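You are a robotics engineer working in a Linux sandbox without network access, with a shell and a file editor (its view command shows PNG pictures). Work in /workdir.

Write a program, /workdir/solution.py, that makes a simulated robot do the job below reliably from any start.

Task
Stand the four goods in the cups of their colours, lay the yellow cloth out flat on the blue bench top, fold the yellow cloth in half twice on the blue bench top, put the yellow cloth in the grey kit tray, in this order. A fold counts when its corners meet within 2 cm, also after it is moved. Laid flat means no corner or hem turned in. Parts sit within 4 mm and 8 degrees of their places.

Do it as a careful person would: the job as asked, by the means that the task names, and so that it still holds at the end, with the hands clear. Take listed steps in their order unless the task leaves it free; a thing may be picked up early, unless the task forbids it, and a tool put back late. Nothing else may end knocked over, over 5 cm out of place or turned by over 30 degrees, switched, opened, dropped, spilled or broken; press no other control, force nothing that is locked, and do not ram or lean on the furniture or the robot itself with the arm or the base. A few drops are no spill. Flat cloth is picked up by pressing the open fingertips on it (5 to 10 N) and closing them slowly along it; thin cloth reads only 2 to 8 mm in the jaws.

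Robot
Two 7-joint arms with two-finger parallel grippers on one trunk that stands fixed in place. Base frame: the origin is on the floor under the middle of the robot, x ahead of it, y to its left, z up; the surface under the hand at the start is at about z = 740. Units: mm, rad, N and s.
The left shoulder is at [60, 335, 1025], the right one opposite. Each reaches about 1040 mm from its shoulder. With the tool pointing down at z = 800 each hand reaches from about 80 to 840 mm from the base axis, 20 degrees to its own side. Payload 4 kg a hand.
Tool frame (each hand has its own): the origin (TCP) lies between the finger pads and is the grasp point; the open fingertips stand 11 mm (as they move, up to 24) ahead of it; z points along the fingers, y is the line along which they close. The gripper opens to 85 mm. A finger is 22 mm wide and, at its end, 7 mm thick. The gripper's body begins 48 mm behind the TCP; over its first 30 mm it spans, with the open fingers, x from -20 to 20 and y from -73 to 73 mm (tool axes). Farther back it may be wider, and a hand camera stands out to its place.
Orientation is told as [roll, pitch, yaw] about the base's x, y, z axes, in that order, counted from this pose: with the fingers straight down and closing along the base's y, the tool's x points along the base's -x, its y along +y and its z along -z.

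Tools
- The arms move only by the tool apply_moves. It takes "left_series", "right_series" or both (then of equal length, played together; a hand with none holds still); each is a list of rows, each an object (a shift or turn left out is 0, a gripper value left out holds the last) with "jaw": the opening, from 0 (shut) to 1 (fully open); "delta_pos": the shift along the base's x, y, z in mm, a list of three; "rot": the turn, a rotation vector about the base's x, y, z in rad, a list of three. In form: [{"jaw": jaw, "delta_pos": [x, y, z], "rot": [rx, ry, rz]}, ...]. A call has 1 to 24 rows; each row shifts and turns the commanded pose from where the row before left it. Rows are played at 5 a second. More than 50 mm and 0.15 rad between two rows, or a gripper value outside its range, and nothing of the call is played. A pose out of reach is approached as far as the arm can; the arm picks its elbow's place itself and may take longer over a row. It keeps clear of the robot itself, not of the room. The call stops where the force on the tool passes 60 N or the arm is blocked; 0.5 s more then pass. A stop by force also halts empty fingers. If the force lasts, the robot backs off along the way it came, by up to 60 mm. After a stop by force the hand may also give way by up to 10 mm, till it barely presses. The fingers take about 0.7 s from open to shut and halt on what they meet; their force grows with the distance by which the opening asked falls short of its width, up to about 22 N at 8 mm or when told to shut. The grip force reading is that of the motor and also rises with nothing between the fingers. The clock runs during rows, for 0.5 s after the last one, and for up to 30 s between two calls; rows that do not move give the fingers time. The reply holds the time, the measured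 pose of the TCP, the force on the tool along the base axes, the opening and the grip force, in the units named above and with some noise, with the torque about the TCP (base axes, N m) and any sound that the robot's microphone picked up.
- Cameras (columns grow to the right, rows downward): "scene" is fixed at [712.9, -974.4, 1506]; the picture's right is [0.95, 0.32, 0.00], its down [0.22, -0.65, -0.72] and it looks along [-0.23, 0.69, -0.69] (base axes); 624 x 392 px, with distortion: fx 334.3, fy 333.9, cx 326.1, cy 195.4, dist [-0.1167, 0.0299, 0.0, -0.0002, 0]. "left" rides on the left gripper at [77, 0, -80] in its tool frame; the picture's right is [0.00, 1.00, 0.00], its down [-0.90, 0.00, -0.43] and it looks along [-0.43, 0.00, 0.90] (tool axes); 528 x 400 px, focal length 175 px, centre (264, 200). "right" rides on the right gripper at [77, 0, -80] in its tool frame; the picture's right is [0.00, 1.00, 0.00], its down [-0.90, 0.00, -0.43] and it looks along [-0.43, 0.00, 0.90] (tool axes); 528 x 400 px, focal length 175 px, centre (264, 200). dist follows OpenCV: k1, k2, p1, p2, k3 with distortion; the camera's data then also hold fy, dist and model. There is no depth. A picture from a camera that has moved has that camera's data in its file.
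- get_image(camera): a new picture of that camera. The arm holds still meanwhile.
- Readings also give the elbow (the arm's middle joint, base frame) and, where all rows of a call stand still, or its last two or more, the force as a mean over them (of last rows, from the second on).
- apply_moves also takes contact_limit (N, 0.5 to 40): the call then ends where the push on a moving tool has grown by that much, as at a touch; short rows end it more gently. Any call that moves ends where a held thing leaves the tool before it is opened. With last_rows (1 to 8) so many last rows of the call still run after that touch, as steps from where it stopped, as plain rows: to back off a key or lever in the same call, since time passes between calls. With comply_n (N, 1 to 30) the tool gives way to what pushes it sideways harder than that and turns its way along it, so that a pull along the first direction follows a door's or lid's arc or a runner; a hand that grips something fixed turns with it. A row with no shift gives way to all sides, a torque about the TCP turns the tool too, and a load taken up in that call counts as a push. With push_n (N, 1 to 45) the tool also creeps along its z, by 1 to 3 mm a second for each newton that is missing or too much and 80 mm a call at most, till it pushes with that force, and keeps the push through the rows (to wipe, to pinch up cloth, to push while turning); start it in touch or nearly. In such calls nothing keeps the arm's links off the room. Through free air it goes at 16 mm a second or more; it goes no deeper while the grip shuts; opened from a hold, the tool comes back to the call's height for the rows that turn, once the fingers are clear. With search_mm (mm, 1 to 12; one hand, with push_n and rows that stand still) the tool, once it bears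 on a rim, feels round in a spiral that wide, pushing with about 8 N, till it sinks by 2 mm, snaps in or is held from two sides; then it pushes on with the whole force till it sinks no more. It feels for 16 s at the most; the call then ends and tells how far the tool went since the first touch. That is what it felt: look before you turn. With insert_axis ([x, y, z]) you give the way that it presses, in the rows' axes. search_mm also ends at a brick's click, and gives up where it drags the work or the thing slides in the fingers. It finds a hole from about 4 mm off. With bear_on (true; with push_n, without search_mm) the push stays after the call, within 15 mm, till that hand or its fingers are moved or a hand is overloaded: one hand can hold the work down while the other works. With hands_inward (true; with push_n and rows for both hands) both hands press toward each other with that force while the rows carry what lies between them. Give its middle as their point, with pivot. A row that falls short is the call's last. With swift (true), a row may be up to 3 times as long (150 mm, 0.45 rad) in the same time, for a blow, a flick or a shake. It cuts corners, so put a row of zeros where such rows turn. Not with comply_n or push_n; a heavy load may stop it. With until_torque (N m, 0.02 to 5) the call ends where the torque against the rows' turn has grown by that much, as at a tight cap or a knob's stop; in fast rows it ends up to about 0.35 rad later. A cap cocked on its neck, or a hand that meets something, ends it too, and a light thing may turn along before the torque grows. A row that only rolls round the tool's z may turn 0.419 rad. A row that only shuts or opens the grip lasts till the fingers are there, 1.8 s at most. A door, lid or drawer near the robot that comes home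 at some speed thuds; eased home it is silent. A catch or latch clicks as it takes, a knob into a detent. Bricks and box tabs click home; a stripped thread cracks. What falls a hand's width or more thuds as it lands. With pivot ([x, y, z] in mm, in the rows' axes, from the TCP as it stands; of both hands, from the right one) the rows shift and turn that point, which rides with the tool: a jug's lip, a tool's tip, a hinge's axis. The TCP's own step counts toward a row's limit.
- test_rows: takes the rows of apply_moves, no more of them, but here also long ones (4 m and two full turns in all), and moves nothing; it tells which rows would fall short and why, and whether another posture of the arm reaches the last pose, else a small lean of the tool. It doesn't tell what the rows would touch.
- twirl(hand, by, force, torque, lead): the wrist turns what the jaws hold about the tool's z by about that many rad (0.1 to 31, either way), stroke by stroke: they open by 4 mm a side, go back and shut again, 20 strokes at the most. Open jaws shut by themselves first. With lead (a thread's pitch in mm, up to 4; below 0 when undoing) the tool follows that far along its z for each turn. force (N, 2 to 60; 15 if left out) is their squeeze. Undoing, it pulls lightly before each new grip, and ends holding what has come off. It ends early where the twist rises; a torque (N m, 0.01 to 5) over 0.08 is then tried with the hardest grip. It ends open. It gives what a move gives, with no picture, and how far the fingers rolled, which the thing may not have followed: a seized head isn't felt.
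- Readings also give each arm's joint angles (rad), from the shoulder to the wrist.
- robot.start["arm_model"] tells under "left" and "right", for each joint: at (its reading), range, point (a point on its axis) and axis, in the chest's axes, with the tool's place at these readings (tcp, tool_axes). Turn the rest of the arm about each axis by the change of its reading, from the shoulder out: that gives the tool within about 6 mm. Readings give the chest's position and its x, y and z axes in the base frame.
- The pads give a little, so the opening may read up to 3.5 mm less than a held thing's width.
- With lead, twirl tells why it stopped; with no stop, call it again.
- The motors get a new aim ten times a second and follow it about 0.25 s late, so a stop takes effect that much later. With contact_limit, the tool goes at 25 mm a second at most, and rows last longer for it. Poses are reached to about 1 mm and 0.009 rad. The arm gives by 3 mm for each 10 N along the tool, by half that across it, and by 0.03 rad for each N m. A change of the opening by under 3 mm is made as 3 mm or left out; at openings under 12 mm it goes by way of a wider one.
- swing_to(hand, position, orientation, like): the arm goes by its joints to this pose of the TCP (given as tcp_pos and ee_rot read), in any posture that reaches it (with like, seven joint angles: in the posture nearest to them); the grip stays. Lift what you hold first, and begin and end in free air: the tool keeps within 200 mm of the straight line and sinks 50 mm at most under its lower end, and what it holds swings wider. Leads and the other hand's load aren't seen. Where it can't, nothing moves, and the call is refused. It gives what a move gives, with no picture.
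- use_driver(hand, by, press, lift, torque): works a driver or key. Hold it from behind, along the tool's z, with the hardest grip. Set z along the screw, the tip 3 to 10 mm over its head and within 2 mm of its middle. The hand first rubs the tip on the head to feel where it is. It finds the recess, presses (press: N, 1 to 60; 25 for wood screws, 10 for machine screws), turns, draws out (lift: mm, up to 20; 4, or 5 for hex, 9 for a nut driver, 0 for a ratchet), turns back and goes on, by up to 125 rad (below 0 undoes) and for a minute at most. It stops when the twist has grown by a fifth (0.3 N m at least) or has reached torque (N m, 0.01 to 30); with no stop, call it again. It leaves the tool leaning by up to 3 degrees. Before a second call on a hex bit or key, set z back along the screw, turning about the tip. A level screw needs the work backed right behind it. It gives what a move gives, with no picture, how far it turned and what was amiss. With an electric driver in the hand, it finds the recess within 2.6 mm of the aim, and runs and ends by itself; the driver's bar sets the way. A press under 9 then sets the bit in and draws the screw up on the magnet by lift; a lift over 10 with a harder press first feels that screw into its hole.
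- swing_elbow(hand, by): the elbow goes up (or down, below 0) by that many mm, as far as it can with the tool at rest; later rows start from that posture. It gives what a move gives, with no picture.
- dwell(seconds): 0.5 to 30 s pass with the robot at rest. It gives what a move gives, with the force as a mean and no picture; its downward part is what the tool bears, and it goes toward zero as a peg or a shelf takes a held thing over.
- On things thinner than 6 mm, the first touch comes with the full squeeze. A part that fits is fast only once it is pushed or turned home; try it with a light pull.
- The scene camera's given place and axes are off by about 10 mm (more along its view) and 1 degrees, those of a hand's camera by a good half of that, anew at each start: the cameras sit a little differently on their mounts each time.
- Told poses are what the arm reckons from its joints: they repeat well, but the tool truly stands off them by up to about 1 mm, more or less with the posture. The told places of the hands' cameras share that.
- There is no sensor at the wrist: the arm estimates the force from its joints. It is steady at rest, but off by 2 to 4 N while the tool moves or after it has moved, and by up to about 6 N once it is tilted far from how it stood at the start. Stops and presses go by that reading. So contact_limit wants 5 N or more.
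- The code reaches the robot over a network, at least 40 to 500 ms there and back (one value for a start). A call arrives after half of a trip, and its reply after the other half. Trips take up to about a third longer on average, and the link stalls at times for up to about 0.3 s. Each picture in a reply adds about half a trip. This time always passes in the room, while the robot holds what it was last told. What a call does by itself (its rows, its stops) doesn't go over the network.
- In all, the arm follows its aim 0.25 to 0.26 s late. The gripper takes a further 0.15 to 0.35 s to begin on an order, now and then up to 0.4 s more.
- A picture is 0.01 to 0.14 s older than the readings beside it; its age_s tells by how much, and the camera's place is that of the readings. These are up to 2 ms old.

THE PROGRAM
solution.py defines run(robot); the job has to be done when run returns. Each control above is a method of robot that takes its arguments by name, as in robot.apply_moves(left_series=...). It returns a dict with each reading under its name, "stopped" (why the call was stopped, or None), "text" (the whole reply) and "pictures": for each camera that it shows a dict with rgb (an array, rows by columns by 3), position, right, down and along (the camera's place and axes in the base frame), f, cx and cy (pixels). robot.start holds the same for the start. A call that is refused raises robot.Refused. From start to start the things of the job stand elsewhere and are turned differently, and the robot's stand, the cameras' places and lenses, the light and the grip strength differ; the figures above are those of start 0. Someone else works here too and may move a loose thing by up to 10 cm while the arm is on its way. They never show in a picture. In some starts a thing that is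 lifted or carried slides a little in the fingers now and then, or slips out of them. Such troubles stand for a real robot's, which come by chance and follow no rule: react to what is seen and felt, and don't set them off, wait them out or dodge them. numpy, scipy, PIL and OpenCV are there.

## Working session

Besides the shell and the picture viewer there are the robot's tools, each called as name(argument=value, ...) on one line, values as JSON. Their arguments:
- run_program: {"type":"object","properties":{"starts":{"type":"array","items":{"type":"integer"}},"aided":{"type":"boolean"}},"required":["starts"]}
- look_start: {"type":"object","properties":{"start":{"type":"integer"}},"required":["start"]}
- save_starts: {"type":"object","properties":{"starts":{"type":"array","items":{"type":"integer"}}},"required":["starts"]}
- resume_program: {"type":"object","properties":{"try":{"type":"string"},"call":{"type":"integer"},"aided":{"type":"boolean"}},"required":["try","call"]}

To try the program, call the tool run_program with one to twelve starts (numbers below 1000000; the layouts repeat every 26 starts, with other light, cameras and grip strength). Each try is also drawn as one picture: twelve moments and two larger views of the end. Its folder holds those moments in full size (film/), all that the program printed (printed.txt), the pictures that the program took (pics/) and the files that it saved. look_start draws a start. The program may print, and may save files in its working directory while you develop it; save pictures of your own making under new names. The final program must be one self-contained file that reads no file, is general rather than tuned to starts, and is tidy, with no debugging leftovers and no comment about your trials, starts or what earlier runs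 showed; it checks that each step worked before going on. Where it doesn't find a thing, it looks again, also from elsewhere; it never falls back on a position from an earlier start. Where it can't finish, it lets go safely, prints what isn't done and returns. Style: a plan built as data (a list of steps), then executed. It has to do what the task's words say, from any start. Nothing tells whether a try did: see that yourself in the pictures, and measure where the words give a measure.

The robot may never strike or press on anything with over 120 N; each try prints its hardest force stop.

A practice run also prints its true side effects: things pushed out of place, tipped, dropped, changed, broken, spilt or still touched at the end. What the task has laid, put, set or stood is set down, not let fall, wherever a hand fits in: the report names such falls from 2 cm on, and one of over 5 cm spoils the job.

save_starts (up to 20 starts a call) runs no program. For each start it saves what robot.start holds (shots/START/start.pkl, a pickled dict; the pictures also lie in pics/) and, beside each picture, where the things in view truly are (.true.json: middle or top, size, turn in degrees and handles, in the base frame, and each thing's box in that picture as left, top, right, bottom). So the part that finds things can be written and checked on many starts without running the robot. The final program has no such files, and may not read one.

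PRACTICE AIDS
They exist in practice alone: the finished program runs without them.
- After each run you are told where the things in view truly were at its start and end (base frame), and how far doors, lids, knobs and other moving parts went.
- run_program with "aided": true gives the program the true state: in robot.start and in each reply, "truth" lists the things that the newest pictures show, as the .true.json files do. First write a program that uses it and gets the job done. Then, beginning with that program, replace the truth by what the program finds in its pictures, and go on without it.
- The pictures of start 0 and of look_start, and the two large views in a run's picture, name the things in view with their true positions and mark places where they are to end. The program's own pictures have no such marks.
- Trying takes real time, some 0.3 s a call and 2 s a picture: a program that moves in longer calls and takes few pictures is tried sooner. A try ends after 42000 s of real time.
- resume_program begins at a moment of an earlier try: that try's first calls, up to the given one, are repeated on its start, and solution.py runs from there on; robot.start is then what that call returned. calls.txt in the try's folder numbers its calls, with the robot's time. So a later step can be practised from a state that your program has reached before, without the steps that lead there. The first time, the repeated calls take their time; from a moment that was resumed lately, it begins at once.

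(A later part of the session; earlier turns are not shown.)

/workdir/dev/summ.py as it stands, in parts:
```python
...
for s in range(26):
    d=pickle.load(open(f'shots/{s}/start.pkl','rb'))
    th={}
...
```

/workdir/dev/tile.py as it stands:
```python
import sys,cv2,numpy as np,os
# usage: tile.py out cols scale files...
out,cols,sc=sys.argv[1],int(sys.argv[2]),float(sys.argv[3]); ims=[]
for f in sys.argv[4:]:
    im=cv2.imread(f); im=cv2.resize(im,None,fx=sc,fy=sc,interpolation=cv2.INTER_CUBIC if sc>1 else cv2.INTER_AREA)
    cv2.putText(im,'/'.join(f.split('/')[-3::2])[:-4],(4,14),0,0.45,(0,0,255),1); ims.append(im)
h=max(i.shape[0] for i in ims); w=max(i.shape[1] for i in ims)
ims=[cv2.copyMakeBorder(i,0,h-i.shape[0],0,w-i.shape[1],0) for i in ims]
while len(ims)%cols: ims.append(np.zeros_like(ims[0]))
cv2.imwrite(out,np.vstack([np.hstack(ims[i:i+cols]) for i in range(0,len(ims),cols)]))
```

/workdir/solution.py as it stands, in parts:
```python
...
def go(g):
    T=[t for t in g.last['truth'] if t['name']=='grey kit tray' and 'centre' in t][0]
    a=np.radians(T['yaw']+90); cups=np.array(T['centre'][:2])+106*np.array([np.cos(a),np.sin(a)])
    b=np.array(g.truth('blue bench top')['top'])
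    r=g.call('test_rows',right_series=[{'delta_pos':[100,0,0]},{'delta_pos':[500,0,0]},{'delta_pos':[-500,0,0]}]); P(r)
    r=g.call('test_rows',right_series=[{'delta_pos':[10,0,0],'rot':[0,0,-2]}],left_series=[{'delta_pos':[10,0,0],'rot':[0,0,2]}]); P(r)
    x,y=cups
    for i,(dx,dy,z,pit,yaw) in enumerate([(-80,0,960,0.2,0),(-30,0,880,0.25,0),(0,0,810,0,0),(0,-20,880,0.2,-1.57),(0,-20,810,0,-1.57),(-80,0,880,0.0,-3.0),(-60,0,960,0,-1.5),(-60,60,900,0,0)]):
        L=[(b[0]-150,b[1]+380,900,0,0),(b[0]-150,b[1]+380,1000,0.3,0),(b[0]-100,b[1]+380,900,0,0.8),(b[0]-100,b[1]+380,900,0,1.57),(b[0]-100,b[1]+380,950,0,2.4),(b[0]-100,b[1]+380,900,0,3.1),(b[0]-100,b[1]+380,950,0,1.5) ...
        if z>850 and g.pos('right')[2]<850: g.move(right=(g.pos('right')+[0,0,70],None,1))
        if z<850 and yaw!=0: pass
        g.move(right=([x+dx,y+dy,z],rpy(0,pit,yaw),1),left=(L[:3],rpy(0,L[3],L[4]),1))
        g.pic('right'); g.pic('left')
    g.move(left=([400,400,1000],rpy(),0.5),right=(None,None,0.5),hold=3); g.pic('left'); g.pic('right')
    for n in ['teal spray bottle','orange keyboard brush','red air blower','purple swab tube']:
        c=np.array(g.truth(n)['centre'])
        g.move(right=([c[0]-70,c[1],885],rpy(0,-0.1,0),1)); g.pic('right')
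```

View /workdir/view/a.png

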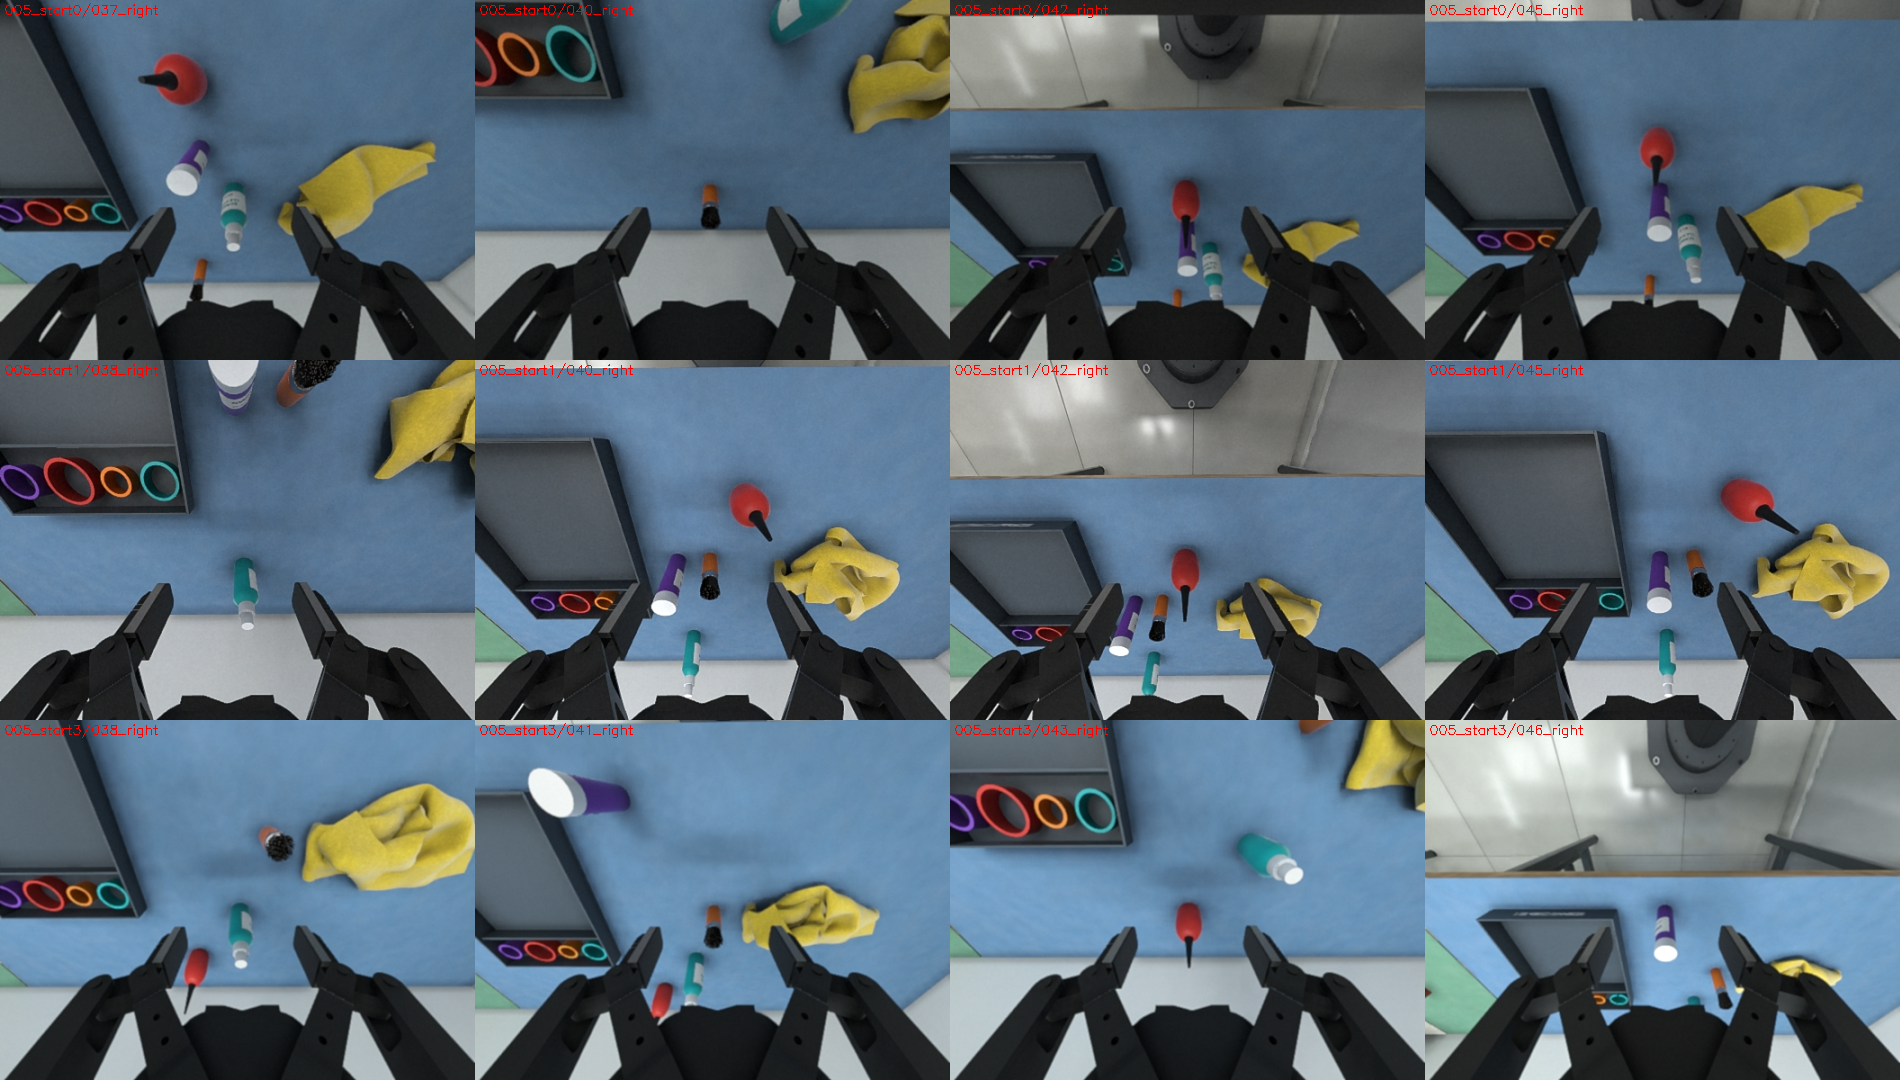

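```bash
cd /workdir
cat > dev/cal0.py <<'E'
import pickle,numpy as np,cv2,glob
from scipy.spatial.transform import Rotation as Rot
from scipy.optimize import least_squares
from scipy.ndimage import map_coordinates
np.set_printoptions(precision=2,suppress=True,linewidth=200)
R0=np.diag([-1.,1.,-1.])
def rpy(r=0,p=0,y=0): return Rot.from_euler('xyz',[r,p,y]).as_matrix()@R0
def views(run,h):
    L=pickle.load(open(run+'/log.pkl','rb')); out=[]; last=None
    for n,r in L:
        if 'left_tcp_pos' in r: last=r
        if h in r.get('pictures',{}): 
            p=dict(r['pictures'][h]); p['tcp']=np.array(last[h+'_tcp_pos']); p['R']=rpy(*last[h+'_ee_rot']); p['w']=last[h+'_gripper_width']; out.append(p)
    return out,L[0][1].get('truth')
def proj(p,e,X):
    A=np.array([p['right'],p['down'],p['along']]); q=(X-p['position'])@A.T
    q=(q-e[:3])@Rot.from_rotvec(e[3:6]).as_matrix()
    n=q[...,:2]/q[...,2:]
    f=p['f']*(1+(e[6] if len(e)>6 else 0)); k=e[7] if len(e)>7 else 0
    c=e[8:10] if len(e)>8 else 0
    return n*f*(1+k*(n**2).sum(-1,keepdims=True))+[p['cx'],p['cy']]+c
if __name__=='__main__':
  for s in (0,1,3):
    for h in ('left','right'):
        V,T=views(f'runs/005_start{s}',h)
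        for p in V[:7:2]:
            A=np.array([p['right'],p['down'],p['along']])
            print(s,h,(p['position']-p['tcp'])@p['R'],np.round((A@p['R']).ravel(),4).tolist(),p['age_s'])
E
python3 dev/cal0.py; python3 - <<'E'
import sys; sys.path.insert(0,'dev')
from cal0 import *
ims=[]
for s in (0,1,3):
    V,T=views(f'runs/005_start{s}','right'); ims.append(V[3]['rgb'][130:330,130:400,::-1]); 
V,T=views(f'runs/005_start1','right')
a=np.hstack([cv2.resize(i,None,fx=2.3,fy=2.3,interpolation=cv2.INTER_CUBIC) for i in ims])
V0,T=views(f'runs/005_start1','left');V1,T=views(f'runs/005_start3','left')
b=np.hstack([cv2.resize((255*(v['rgb'][170:,:,::-1]/255.)**0.6).astype('uint8'),None,fx=1.76,fy=1.76,interpolation=cv2.INTER_CUBIC) for v in (V0[5],V1[5])])
b=cv2.copyMakeBorder(b,0,0,0,a.shape[1]-b.shape[1],0)
cv2.imwrite('view/a.png',np.vstack([a,b]))
E
```

```text
0 left [ 76.8   0.7 -79. ] [-0.0017, 1.0, -0.0004, -0.9019, -0.0017, -0.4319, -0.4319, -0.0003, 0.9019] 0.102
0 left [ 76.56   0.62 -79.31] [-0.0012, 1.0, -0.001, -0.903, -0.0015, -0.4298, -0.4298, 0.0004, 0.903] 0.106
0 left [ 76.06   0.4  -79.25] [-0.0029, 1.0, 0.0027, -0.9025, -0.0014, -0.4306, -0.4307, -0.0037, 0.9025] 0.103
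0 left [ 76.62  -0.98 -79.8 ] [-0.0023, 1.0, 0.0007, -0.9038, -0.0019, -0.4281, -0.4282, -0.0015, 0.9038] 0.094
0 right [ 76.54  -0.65 -79.55] [-0.0017, 1.0, -0.0009, -0.9026, -0.002, -0.4306, -0.4306, -0.0, 0.9026] 0.108
0 right [ 76.79  -0.89 -80.  ] [-0.0025, 1.0, -0.001, -0.9016, -0.0027, -0.4324, -0.4325, -0.0002, 0.9017] 0.101
0 right [ 76.1    0.17 -79.81] [-0.0002, 1.0, -0.0024, -0.9027, -0.0013, -0.4301, -0.4302, 0.002, 0.9027] 0.109
0 right [ 77.43   0.79 -79.25] [0.0, 0.9999, 0.0003, -0.9027, 0.0002, -0.4303, -0.4303, -0.0004, 0.9027] 0.093
1 left [ 77.   -0.9 -79.4] [0.0002, 1.0, -0.0003, -0.9031, 0.0, -0.4293, -0.4293, 0.0004, 0.9031] 0.038
1 left [ 76.75  -0.99 -79.21] [0.0007, 1.0, -0.0001, -0.9039, 0.0007, -0.4278, -0.4278, 0.0004, 0.9039] 0.028
1 left [ 77.85   0.2  -79.25] [0.0001, 1.0, -0.0002, -0.9021, 0.0, -0.4313, -0.4313, 0.0003, 0.9021] 0.026
1 left [ 76.23   0.52 -79.15] [-0.001, 1.0, 0.0007, -0.9029, -0.0007, -0.43, -0.4299, -0.0011, 0.9028] 0.033
1 right [ 77.3    0.75 -79.4 ] [0.0011, 1.0, -0.0016, -0.9027, 0.0003, -0.4302, -0.4302, 0.002, 0.9027] 0.045
1 right [ 76.65   1.04 -78.93] [-0.001, 1.0, 0.0007, -0.9023, -0.0005, -0.4312, -0.4312, -0.0011, 0.9023] 0.03
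1 right [ 78.1   -0.49 -79.03] [0.0011, 1.0, 0.0001, -0.9032, 0.001, -0.4294, -0.4294, 0.0006, 0.9032] 0.051
1 right [ 77.03  -0.89 -79.05] [0.003, 1.0, 0.0002, -0.9023, 0.0028, -0.4311, -0.431, 0.0011, 0.9023] 0.044
3 left [ 74.85   1.2  -74.55] [-0.0001, 1.0, -0.0004, -0.9022, -0.0003, -0.4313, -0.4313, 0.0003, 0.9022] 0.025
3 left [ 74.4    1.05 -75.07] [-0.0007, 1.0, -0.0011, -0.902, -0.001, -0.4318, -0.4318, 0.0008, 0.902] 0.045
3 left [ 73.5   -0.22 -74.6 ] [-0.0012, 1.0, 0.0016, -0.9028, -0.0005, -0.43, -0.43, -0.0019, 0.9028] 0.034
3 left [ 75.09  -0.86 -74.43] [-0.0016, 1.0, 0.0005, -0.9031, -0.0013, -0.4296, -0.4296, -0.0011, 0.903] 0.042
3 right [ 76.51  -1.22 -79.48] [0.0001, 1.0, 0.0007, -0.902, 0.0003, -0.4317, -0.4317, -0.0007, 0.902] 0.026
3 right [ 76.32  -0.88 -79.8 ] [-0.0002, 1.0, -0.0012, -0.9022, -0.0007, -0.4312, -0.4312, 0.001, 0.9022] 0.039
3 right [ 75.83   0.27 -79.66] [0.0015, 1.0, -0.0008, -0.9028, 0.001, -0.43, -0.43, 0.0014, 0.9028] 0.029
3 right [ 77.09   0.78 -79.43] [0.0016, 1.0, -0.0002, -0.9035, 0.0013, -0.4286, -0.4286, 0.0008, 0.9035] 0.036
```

View /workdir/view/a.png

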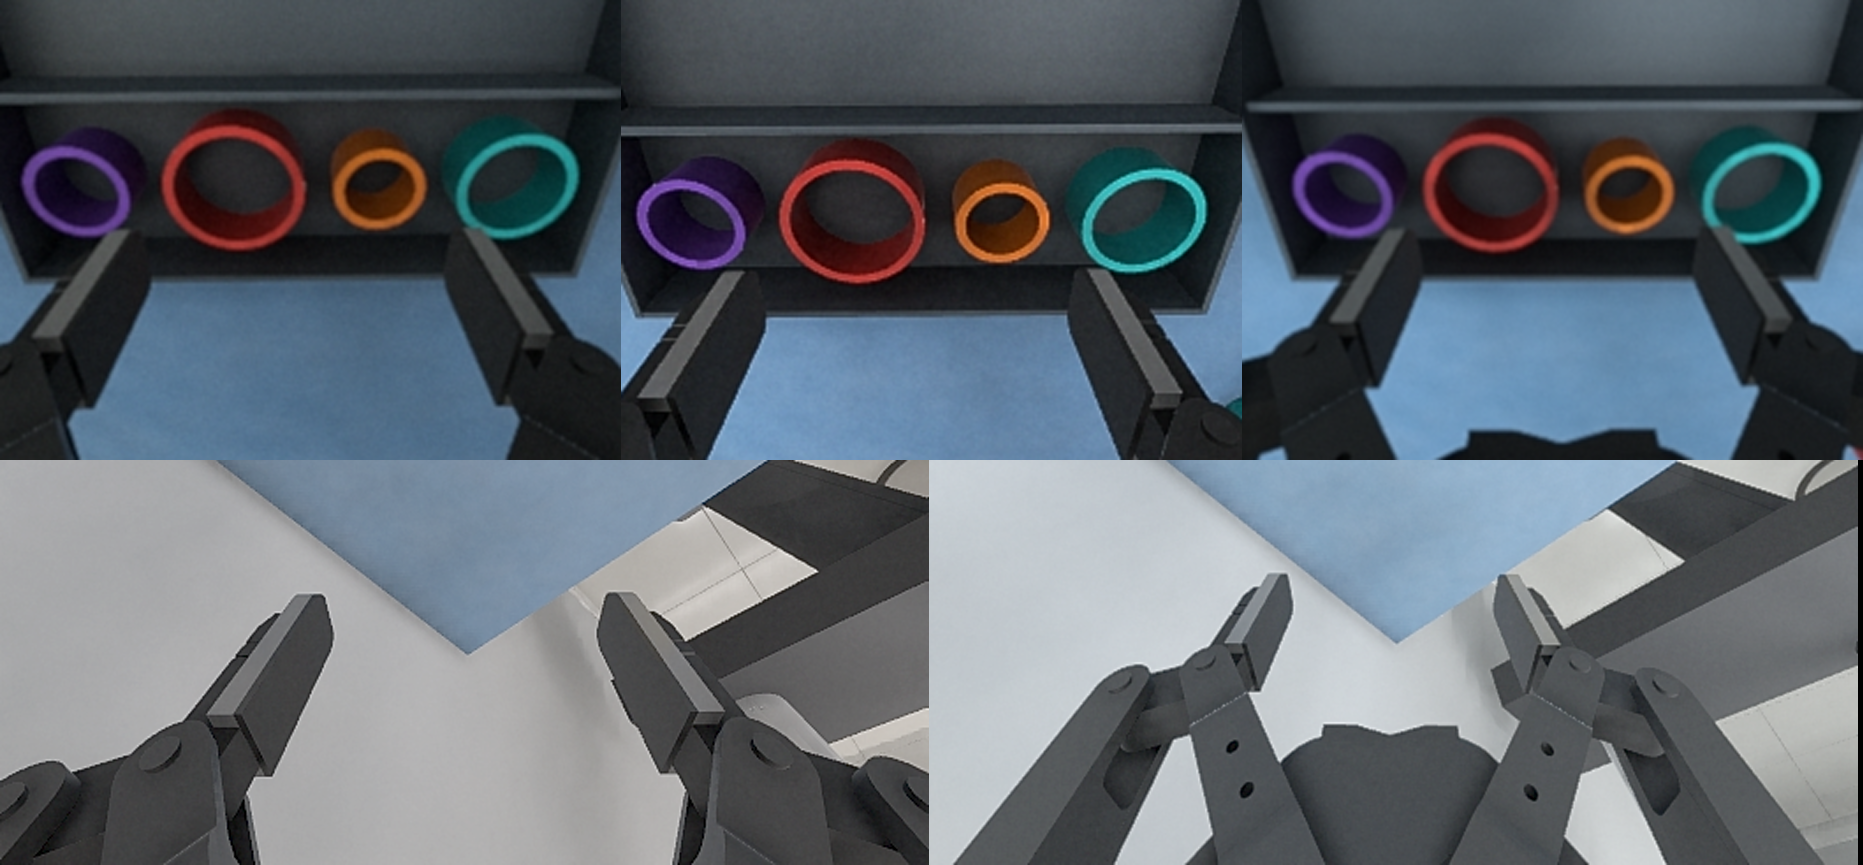

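```bash
cd /workdir; cat > dev/cal1.py <<'E'
from cal0 import *
HUE={'purple':268,'red':0,'orange':24,'teal':178}
names=list(HUE)
def chroma_maps(rgb):
    f=rgb.astype(np.float32); hsv=cv2.cvtColor(f/255,cv2.COLOR_RGB2HSV); H,S,V=hsv[...,0],hsv[...,1],hsv[...,2]
    out={}
    for n,h in HUE.items():
        d=np.abs((H-h+180)%360-180); w=12 if n in('red','orange') else 20
        out[n]=(d<w)&(S>0.35)&(V>0.12)
    return out,V,S
def ringpts(p,e,C,r,m,V,reach=4):
    a=np.linspace(0,2*np.pi,48,endpoint=False); u=np.stack([np.cos(a),np.sin(a),0*a],1)
    t=np.linspace(-reach,reach,41)
    px=proj(p,e,C+u[:,None]*(r+t)[None,:,None])
    W=map_coordinates(V,[px[...,1],px[...,0]],order=1); M=map_coordinates(m.astype(np.float32),[px[...,1],px[...,0]],order=1)>0.5
    out=[];U=[]
    for i in range(len(a)):
        k=np.argmax(W[i]*M[i]); pk=W[i,k]
        if not M[i,k] or pk<0.3: continue
        lo=k;hi=k
        while lo>0 and W[i,lo]>0.75*pk: lo-=1
        while hi<40 and W[i,hi]>0.75*pk: hi+=1
        if lo==0 or hi==40: continue
        w=np.clip(W[i,lo:hi+1]-0.75*pk,0,None); out.append((px[i,lo:hi+1]*w[:,None]).sum(0)/w.sum()); U.append(u[i])
    return np.array(out).reshape(-1,2),np.array(U).reshape(-1,3)
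def res(p,e,C,r,px,U):
    q=proj(p,e,C+U*r); tq=proj(p,e,C+U*r+np.cross([0,0,1],U)*0.1)-q; n=np.stack([tq[:,1],-tq[:,0]],1); n/=np.linalg.norm(n,axis=1,keepdims=True)
    return ((px-q)*n).sum(1)
G=np.array([106,768, -74,-21,28,73, 17,24,14.5,20.5])
def cups(T,G): return [np.array([T[0]+G[0],T[1]+G[2+i],G[1]]) for i in range(4)]
if __name__=='__main__':
  import sys
  mode=sys.argv[1]
  data=[]
  for s in (0,1,3,6,16,18,24,25):
    V,T=views(f'runs/005_start{s}','right'); V=V[1:9]
    if mode=='tcp':
        for p in V:
            A=np.array([[0,1,0],[-0.9026,0,-0.4305],[-0.4305,0,0.9026]])@p['R'].T
            p['position']=p['tcp']+p['R']@[77,0,-80]; p['right'],p['down'],p['along']=A
    T=[t for t in T if t['name']=='grey kit tray' and 'centre' in t][0]['centre']
    maps=[chroma_maps(p['rgb']) for p in V]
    obs=[]
    for p,(m,Vv,S) in zip(V,maps):
        for i,n in enumerate(names):
            c=proj(p,np.zeros(6),cups(T,G)[i]); yy,xx=np.nonzero(m[n]&(Vv>0.45)); k=np.hypot(xx-c[0],yy-c[1])<45
            if k.sum()>20: obs.append((p,cups(T,G)[i],np.array([xx[k].mean(),yy[k].mean()])))
    e=least_squares(lambda e:np.concatenate([proj(p,e,C)-q for p,C,q in obs]+[e[:3]/10,e[3:]/0.01]),np.zeros(6),loss='soft_l1').x
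    data.append([s,V,T,maps,np.r_[e,0,0,0,0]])
  for ne in (6,6,6,8,10):
    obs=[]
    for j,(s,V,T,maps,e) in enumerate(data):
        for p,(m,Vv,S) in zip(V,maps):
            for i,n in enumerate(names):
                obs.append((j,p,i)+ringpts(p,e,cups(T,G)[i],G[6+i],m[n],Vv,5))
    def f(x): return np.concatenate([res(p,x[10+ne*j:10+ne*j+ne],cups(data[j][2],x)[i],x[6+i],px,U) for j,p,i,px,U in obs if len(px)])
    x0=np.concatenate([G]+[d[4][:ne] for d in data])
    r=least_squares(f,x0,loss='soft_l1',f_scale=0.5,x_scale='jac',max_nfev=12); G=r.x[:10]
    print(ne,'G',G,'rms',np.sqrt(np.mean(r.fun**2)),np.median(np.abs(r.fun)),len(r.fun))
    for j,d in enumerate(data):
        d[4][:ne]=r.x[10+ne*j:10+ne*j+ne]
    if ne>6 or 1:
        last=np.array([d[4] for d in data])*[1,1,1,57.3,57.3,57.3,100,100,1,1]
        if ne>6: print(last)
        else: pickle.dump({d[0]:d[4][:6].copy() for d in data},open(f'dev/e_{mode}.pkl','wb')); l6=last
  print(l6)
E
cd /workdir; time PYTHONPATH=dev python3 dev/cal1.py pic > view/pic.txt & PYTHONPATH=dev python3 dev/cal1.py tcp | grep G; wait; cat view/pic.txt
```

```text
Traceback (most recent call last):
  File "/workdir/dev/cal1.py", line 1, in <module>
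    from cal0 import *
  File "/workdir/dev/cal0.py", line 1, in <module>
    import pickle,numpy as np,cv2,glob
ModuleNotFoundError: No module named 'cv2'
Traceback (most recent call last):
  File "/workdir/dev/cal1.py", line 1, in <module>
    from cal0 import *
  File "/workdir/dev/cal0.py", line 1, in <module>
    import pickle,numpy as np,cv2,glob
ModuleNotFoundError: No module named 'cv2'

real	0m0.228s
user	0m0.143s
sys	0m0.034s
```

```bash
cd /workdir; export OMP_NUM_THREADS=1 OPENBLAS_NUM_THREADS=1; time python3 dev/cal1.py pic > view/pic.txt & python3 dev/cal1.py tcp | grep G; wait; cat view/pic.txt
```

```text
6 G [105.91 764.2  -80.72 -23.98  28.78  78.52  16.39  23.57  14.6   19.61] rms 0.3497503356155792 0.1805090507332979 8461
6 G [105.97 763.82 -81.07 -24.08  28.92  78.91  16.71  23.72  14.73  19.75] rms 0.2890968811824162 0.15908356296689416 12163
6 G [105.97 763.82 -81.08 -24.08  28.92  78.91  16.71  23.72  14.73  19.75] rms 0.28897067966379536 0.15900827263054426 12161
8 G [105.97 763.8  -81.08 -24.07  28.91  78.91  16.71  23.72  14.73  19.75] rms 0.2720848261589773 0.1491385134420816 12161
10 G [106.   763.82 -81.1  -24.09  28.91  78.91  16.71  23.73  14.74  19.75] rms 0.259444083751712 0.14406613129133544 12161
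6 G [105.92 764.06 -80.23 -23.89  28.49  77.85  16.43  23.54  14.54  19.58] rms 0.5242953550397538 0.2750426943213825 8389
6 G [105.97 763.45 -81.28 -24.27  28.72  78.71  16.69  23.72  14.72  19.74] rms 0.5446978861746925 0.28188798274410676 12160
6 G [105.98 763.45 -81.28 -24.27  28.72  78.71  16.7   23.72  14.72  19.74] rms 0.544409598695082 0.2815382724122333 12160
8 G [105.97 763.41 -81.28 -24.25  28.69  78.7   16.71  23.7   14.71  19.77] rms 0.521306226698421 0.27941289608623143 12160
[[  2.16   2.42  -0.18  -0.54   0.52   0.02   0.94   0.09   0.     0.  ]
 [  3.78  -3.81   5.92   0.8    0.05   0.84  -0.89  -1.86   0.     0.  ]
 [ -2.8    1.44 -11.99  -0.04   0.12  -0.1    1.92   1.     0.     0.  ]
 [ -3.16   0.91   2.58  -0.25   0.27  -0.47   0.31  -0.25   0.     0.  ]
 [  0.34  -7.54  -6.76  -0.68   0.63   0.18   0.27  -0.24   0.     0.  ]
 [  0.48  -6.99  -8.24   0.73   0.06  -0.63  -0.92  -1.35   0.     0.  ]
 [  3.23   2.87  -1.51  -0.8   -0.47  -0.3   -0.45  -0.72   0.     0.  ]
 [ -3.15  -1.03   4.64   0.14   0.4    0.32  -0.44  -0.98   0.     0.  ]]
10 G [106.01 763.51 -81.28 -24.28  28.7   78.7   16.7   23.71  14.72  19.75] rms 0.4979194148129519 0.24659945480404152 12162
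[[  2.25   2.45  -0.1   -0.81   0.82   0.01   0.89  -0.52   1.07   0.84]
 [  3.6   -3.68   5.33   0.9   -0.79   0.87  -0.83  -0.74  -2.88  -0.22]
 [ -2.64   1.41 -11.9   -0.99   0.94  -0.11   2.03  -1.1    2.8    3.02]
 [ -3.11   1.     2.49   0.39  -0.01  -0.47   0.1    0.99  -0.85  -2.06]
 [  0.46  -7.49  -6.7   -0.32   0.58   0.18   0.07   0.46  -0.07  -1.16]
 [  0.37  -6.89  -8.35   1.37  -0.71  -0.59  -1.21   0.37  -2.5   -1.97]
 [  3.3    3.05  -1.43   0.57  -0.85  -0.28  -0.88   1.91  -1.1   -4.34]
 [ -3.36  -0.96   3.89  -0.89   0.19   0.35  -0.02  -2.18  -0.9    3.39]]
[[  2.17   2.38   1.43  -0.54   0.52   0.02   0.     0.     0.     0.  ]
 [  4.04  -3.62   3.28   0.83  -0.02   0.83   0.     0.     0.     0.  ]
 [ -2.63   1.36  -7.79  -0.04   0.09  -0.1    0.     0.     0.     0.  ]
 [ -3.15   0.92   2.89  -0.24   0.26  -0.47   0.     0.     0.     0.  ]
 [  0.35  -7.51  -6.45  -0.67   0.63   0.18   0.     0.     0.     0.  ]
 [  0.51  -6.97 -10.74   0.72   0.04  -0.64   0.     0.     0.     0.  ]
 [  3.25   2.97  -2.75  -0.78  -0.47  -0.3    0.     0.     0.     0.  ]
 [ -3.14  -0.94   3.29   0.16   0.4    0.32   0.     0.     0.     0.  ]]
real	1m9.757s
user	1m7.021s
sys	0m0.492s
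```

```bash
cd /workdir
cat > dev/prof0.py <<'E'
from cal0 import *
E=pickle.load(open('dev/e_tcp.pkl','rb'))
rows=[]
for gi,n in enumerate(['teal spray bottle','orange keyboard brush','red air blower','purple swab tube']):
    cand=[]
    for s in E:
        V,T=views(f'runs/005_start{s}','right')
        c=np.array([t for t in T if t['name']==n][0]['centre'])
        for p in V[1:]:
            A=np.array([[0,1,0],[-0.9026,0,-0.4305],[-0.4305,0,0.9026]])@p['R'].T
            p['position']=p['tcp']+p['R']@[77,0,-80]; p['right'],p['down'],p['along']=A
            d=c-p['position']; q=proj(p,E[s],np.array([[c[0],c[1],740],[c[0],c[1],850]]))
            if (q[:,0]>10).all() and (q[:,0]<518).all() and (q[:,1]>5).all() and (q[:,1]<235).all() and d@p['along']>30:
                cand.append((np.hypot(*d[:2])/np.linalg.norm(d)**1.6,s,p,c))
    cand.sort(key=lambda x:-x[0]); ims=[]
    for _,s,p,c in cand[:2]:
        d=(c-p['position'])[:2]; d/=np.linalg.norm(d); u=np.array([-d[1],d[0],0])
        a,z=np.meshgrid(np.arange(-30,30,0.25),np.arange(125,-35,-0.25))
        px=proj(p,E[s],np.array([c[0],c[1],740])+a[...,None]*u+z[...,None]*[0,0,1]).astype(np.float32)
        im=cv2.remap(p['rgb'][:,:,::-1],px[...,0],px[...,1],cv2.INTER_CUBIC)
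        for zz in range(0,121,10):
            y=int((125-zz)*4); cv2.line(im,(0,y),(12,y),(0,255,255),1); cv2.putText(im,str(zz),(14,y+4),0,0.35,(0,255,255),1)
        im[:,120]=(0,255,0); ims.append(im)
    rows+=ims
cv2.imwrite('view/a.png',np.hstack(rows))
E
python3 dev/prof0.py
```

```text
(no output)
```

View /workdir/view/a.png

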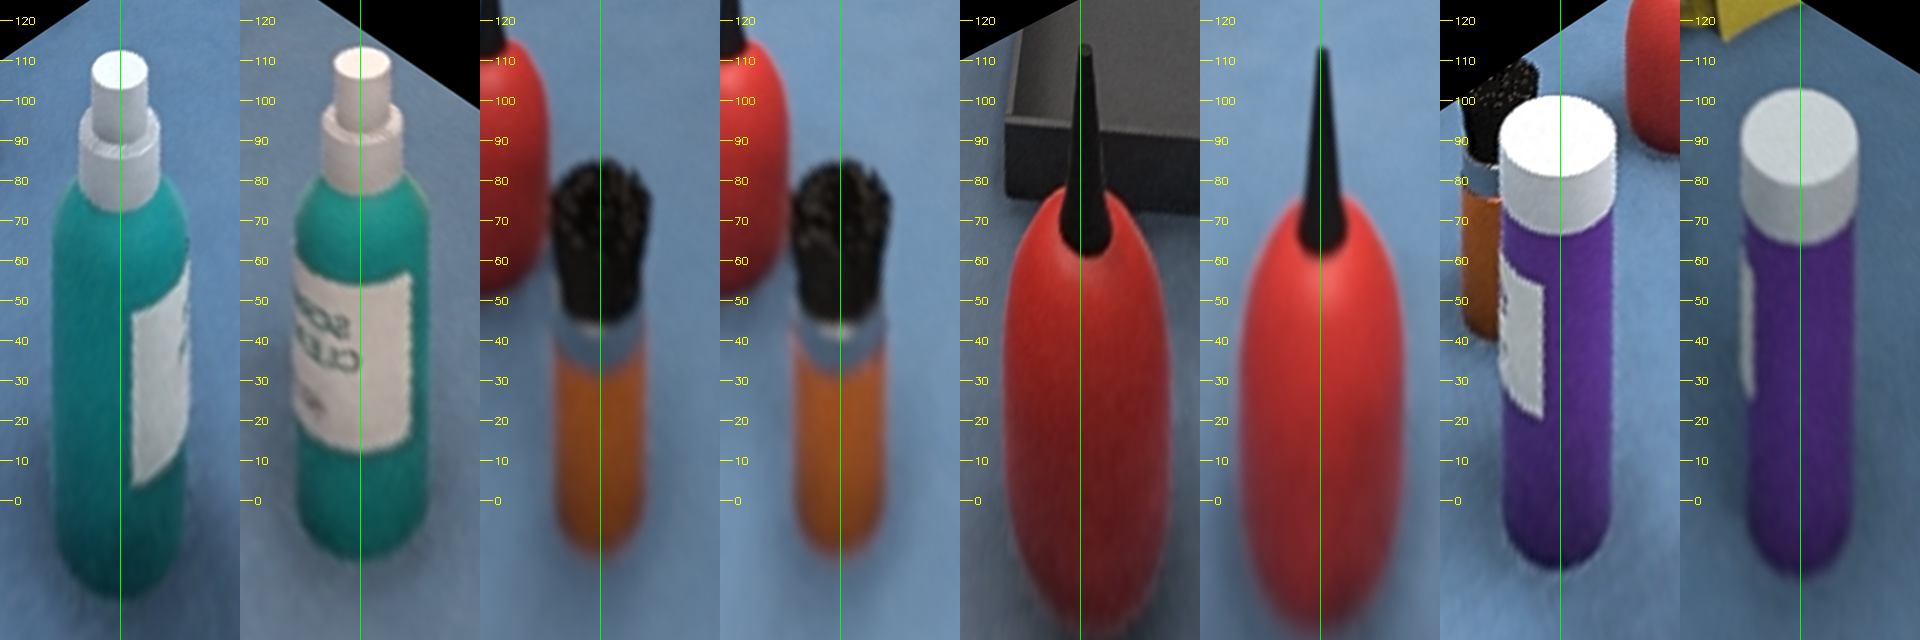

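```bash
cd /workdir; cat > dev/col0.py <<'E'
from cal0 import *
import json
rows=[]
for s in range(26):
    d=pickle.load(open(f'shots/{s}/start.pkl','rb'))
    b=[t for t in json.load(open(f'shots/{s}/pics/000_scene.true.json'))['things'] if 'bench' in t['name']][0]['top']
    for h in ('left','right'):
        p=d['pictures'][h]
        X=np.array([[b[0]+x,b[1]+y,740] for x in range(-250,100,10) for y in range(-500,500,10)])
        q=proj(p,np.zeros(6),X).astype(int); q=q[(q[:,0]>0)&(q[:,0]<528)&(q[:,1]>0)&(q[:,1]<230)]
        c=np.median(p['rgb'][q[:,1],q[:,0]],0); f=p['rgb'].reshape(-1,3).astype(float)
        rows.append([s,*c,np.log(c[0]/c[1]),np.log(c[2]/c[1])])
r=np.array(rows); print(r[:,1:].min(0),r[:,1:].max(0),np.median(r[:,1:],0),r[:,1:].std(0))
for s in (0,6,16,18):
    V,T=views(f'runs/005_start{s}','right'); b=[t for t in T if 'bench' in t['name']][0]['top']; o=[]
    for p in V:
        X=np.array([[b[0]+x,b[1]+y,740] for x in range(-250,250,10) for y in range(-170,500,10)])
        X=X[(X-p['position'])@p['along']>30]
        q=proj(p,np.zeros(6),X).astype(int); q=q[(q[:,0]>0)&(q[:,0]<528)&(q[:,1]>0)&(q[:,1]<230)]
        if len(q)<50: continue
        c=np.median(p['rgb'][q[:,1],q[:,0]],0); o.append(c.astype(int).tolist())
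    print(s,o)
# hue/sat scatter after bench balancing
ims=[]
for bal in (0,1):
  Hh=np.zeros((200,720))
  for i,(s,h) in enumerate([(s,h) for s in range(26) for h in('left','right')]):
    f=pickle.load(open(f'shots/{s}/start.pkl','rb'))['pictures'][h]['rgb'].astype(np.float32)
    if bal: f=f*(np.array([88,125,168])/r[i,1:4]).astype(np.float32)
    hsv=cv2.cvtColor(cv2.GaussianBlur(f,(0,0),0.7)/255,cv2.COLOR_RGB2HSV).reshape(-1,3); hsv=hsv[hsv[:,2]>0.2]
    Hh+=np.histogram2d(hsv[:,1],(hsv[:,0]+40)%360,[200,720],[[0,1],[0,360]])[0]
  im=cv2.applyColorMap(np.clip(np.log1p(Hh)*30,0,255).astype('uint8'),cv2.COLORMAP_INFERNO); im=cv2.resize(im,None,fx=2,fy=1.5)
  for a in range(-30,320,30): cv2.putText(im,str(a),((a+40)*4-8,295),0,0.4,(255,255,255),1)
  ims.append(im)
cv2.imwrite('view/a.png',np.vstack(ims))
E
python3 dev/col0.py
```

```text
[ 70.    93.   112.    -0.33   0.13] [124.   154.   182.    -0.16   0.28] [ 87.   115.   139.5   -0.26   0.2 ] [11.34 14.34 16.67  0.03  0.03]
0 [[70, 95, 115], [81, 109, 134], [79, 106, 132], [79, 109, 137], [79, 108, 134], [80, 109, 136], [85, 116, 144], [78, 105, 128], [81, 109, 134], [78, 106, 129], [71, 96, 119], [69, 94, 118], [74, 100, 124]]
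6 [[95, 129, 159], [97, 132, 164], [101, 138, 175], [72, 96, 121], [92, 126, 160], [94, 129, 163], [95, 130, 166], [88, 120, 152], [99, 134, 169], [95, 130, 160], [90, 124, 158], [101, 136, 168], [91, 124, 145]]
16 [[116, 147, 172], [121, 153, 184], [131, 165, 199], [127, 161, 195], [121, 153, 185], [113, 144, 174], [117, 148, 178], [101, 128, 155], [115, 145, 176], [118, 149, 178], [122, 154, 179], [114, 144, 169], [105, 134, 163]]
18 [[98, 117, 135], [104, 123, 144], [111, 132, 154], [96, 115, 135], [105, 122, 143], [113, 134, 156], [102, 119, 139], [110, 131, 153], [104, 124, 145], [98, 115, 129], [100, 120, 140], [97, 115, 135], [97, 115, 133]]
```

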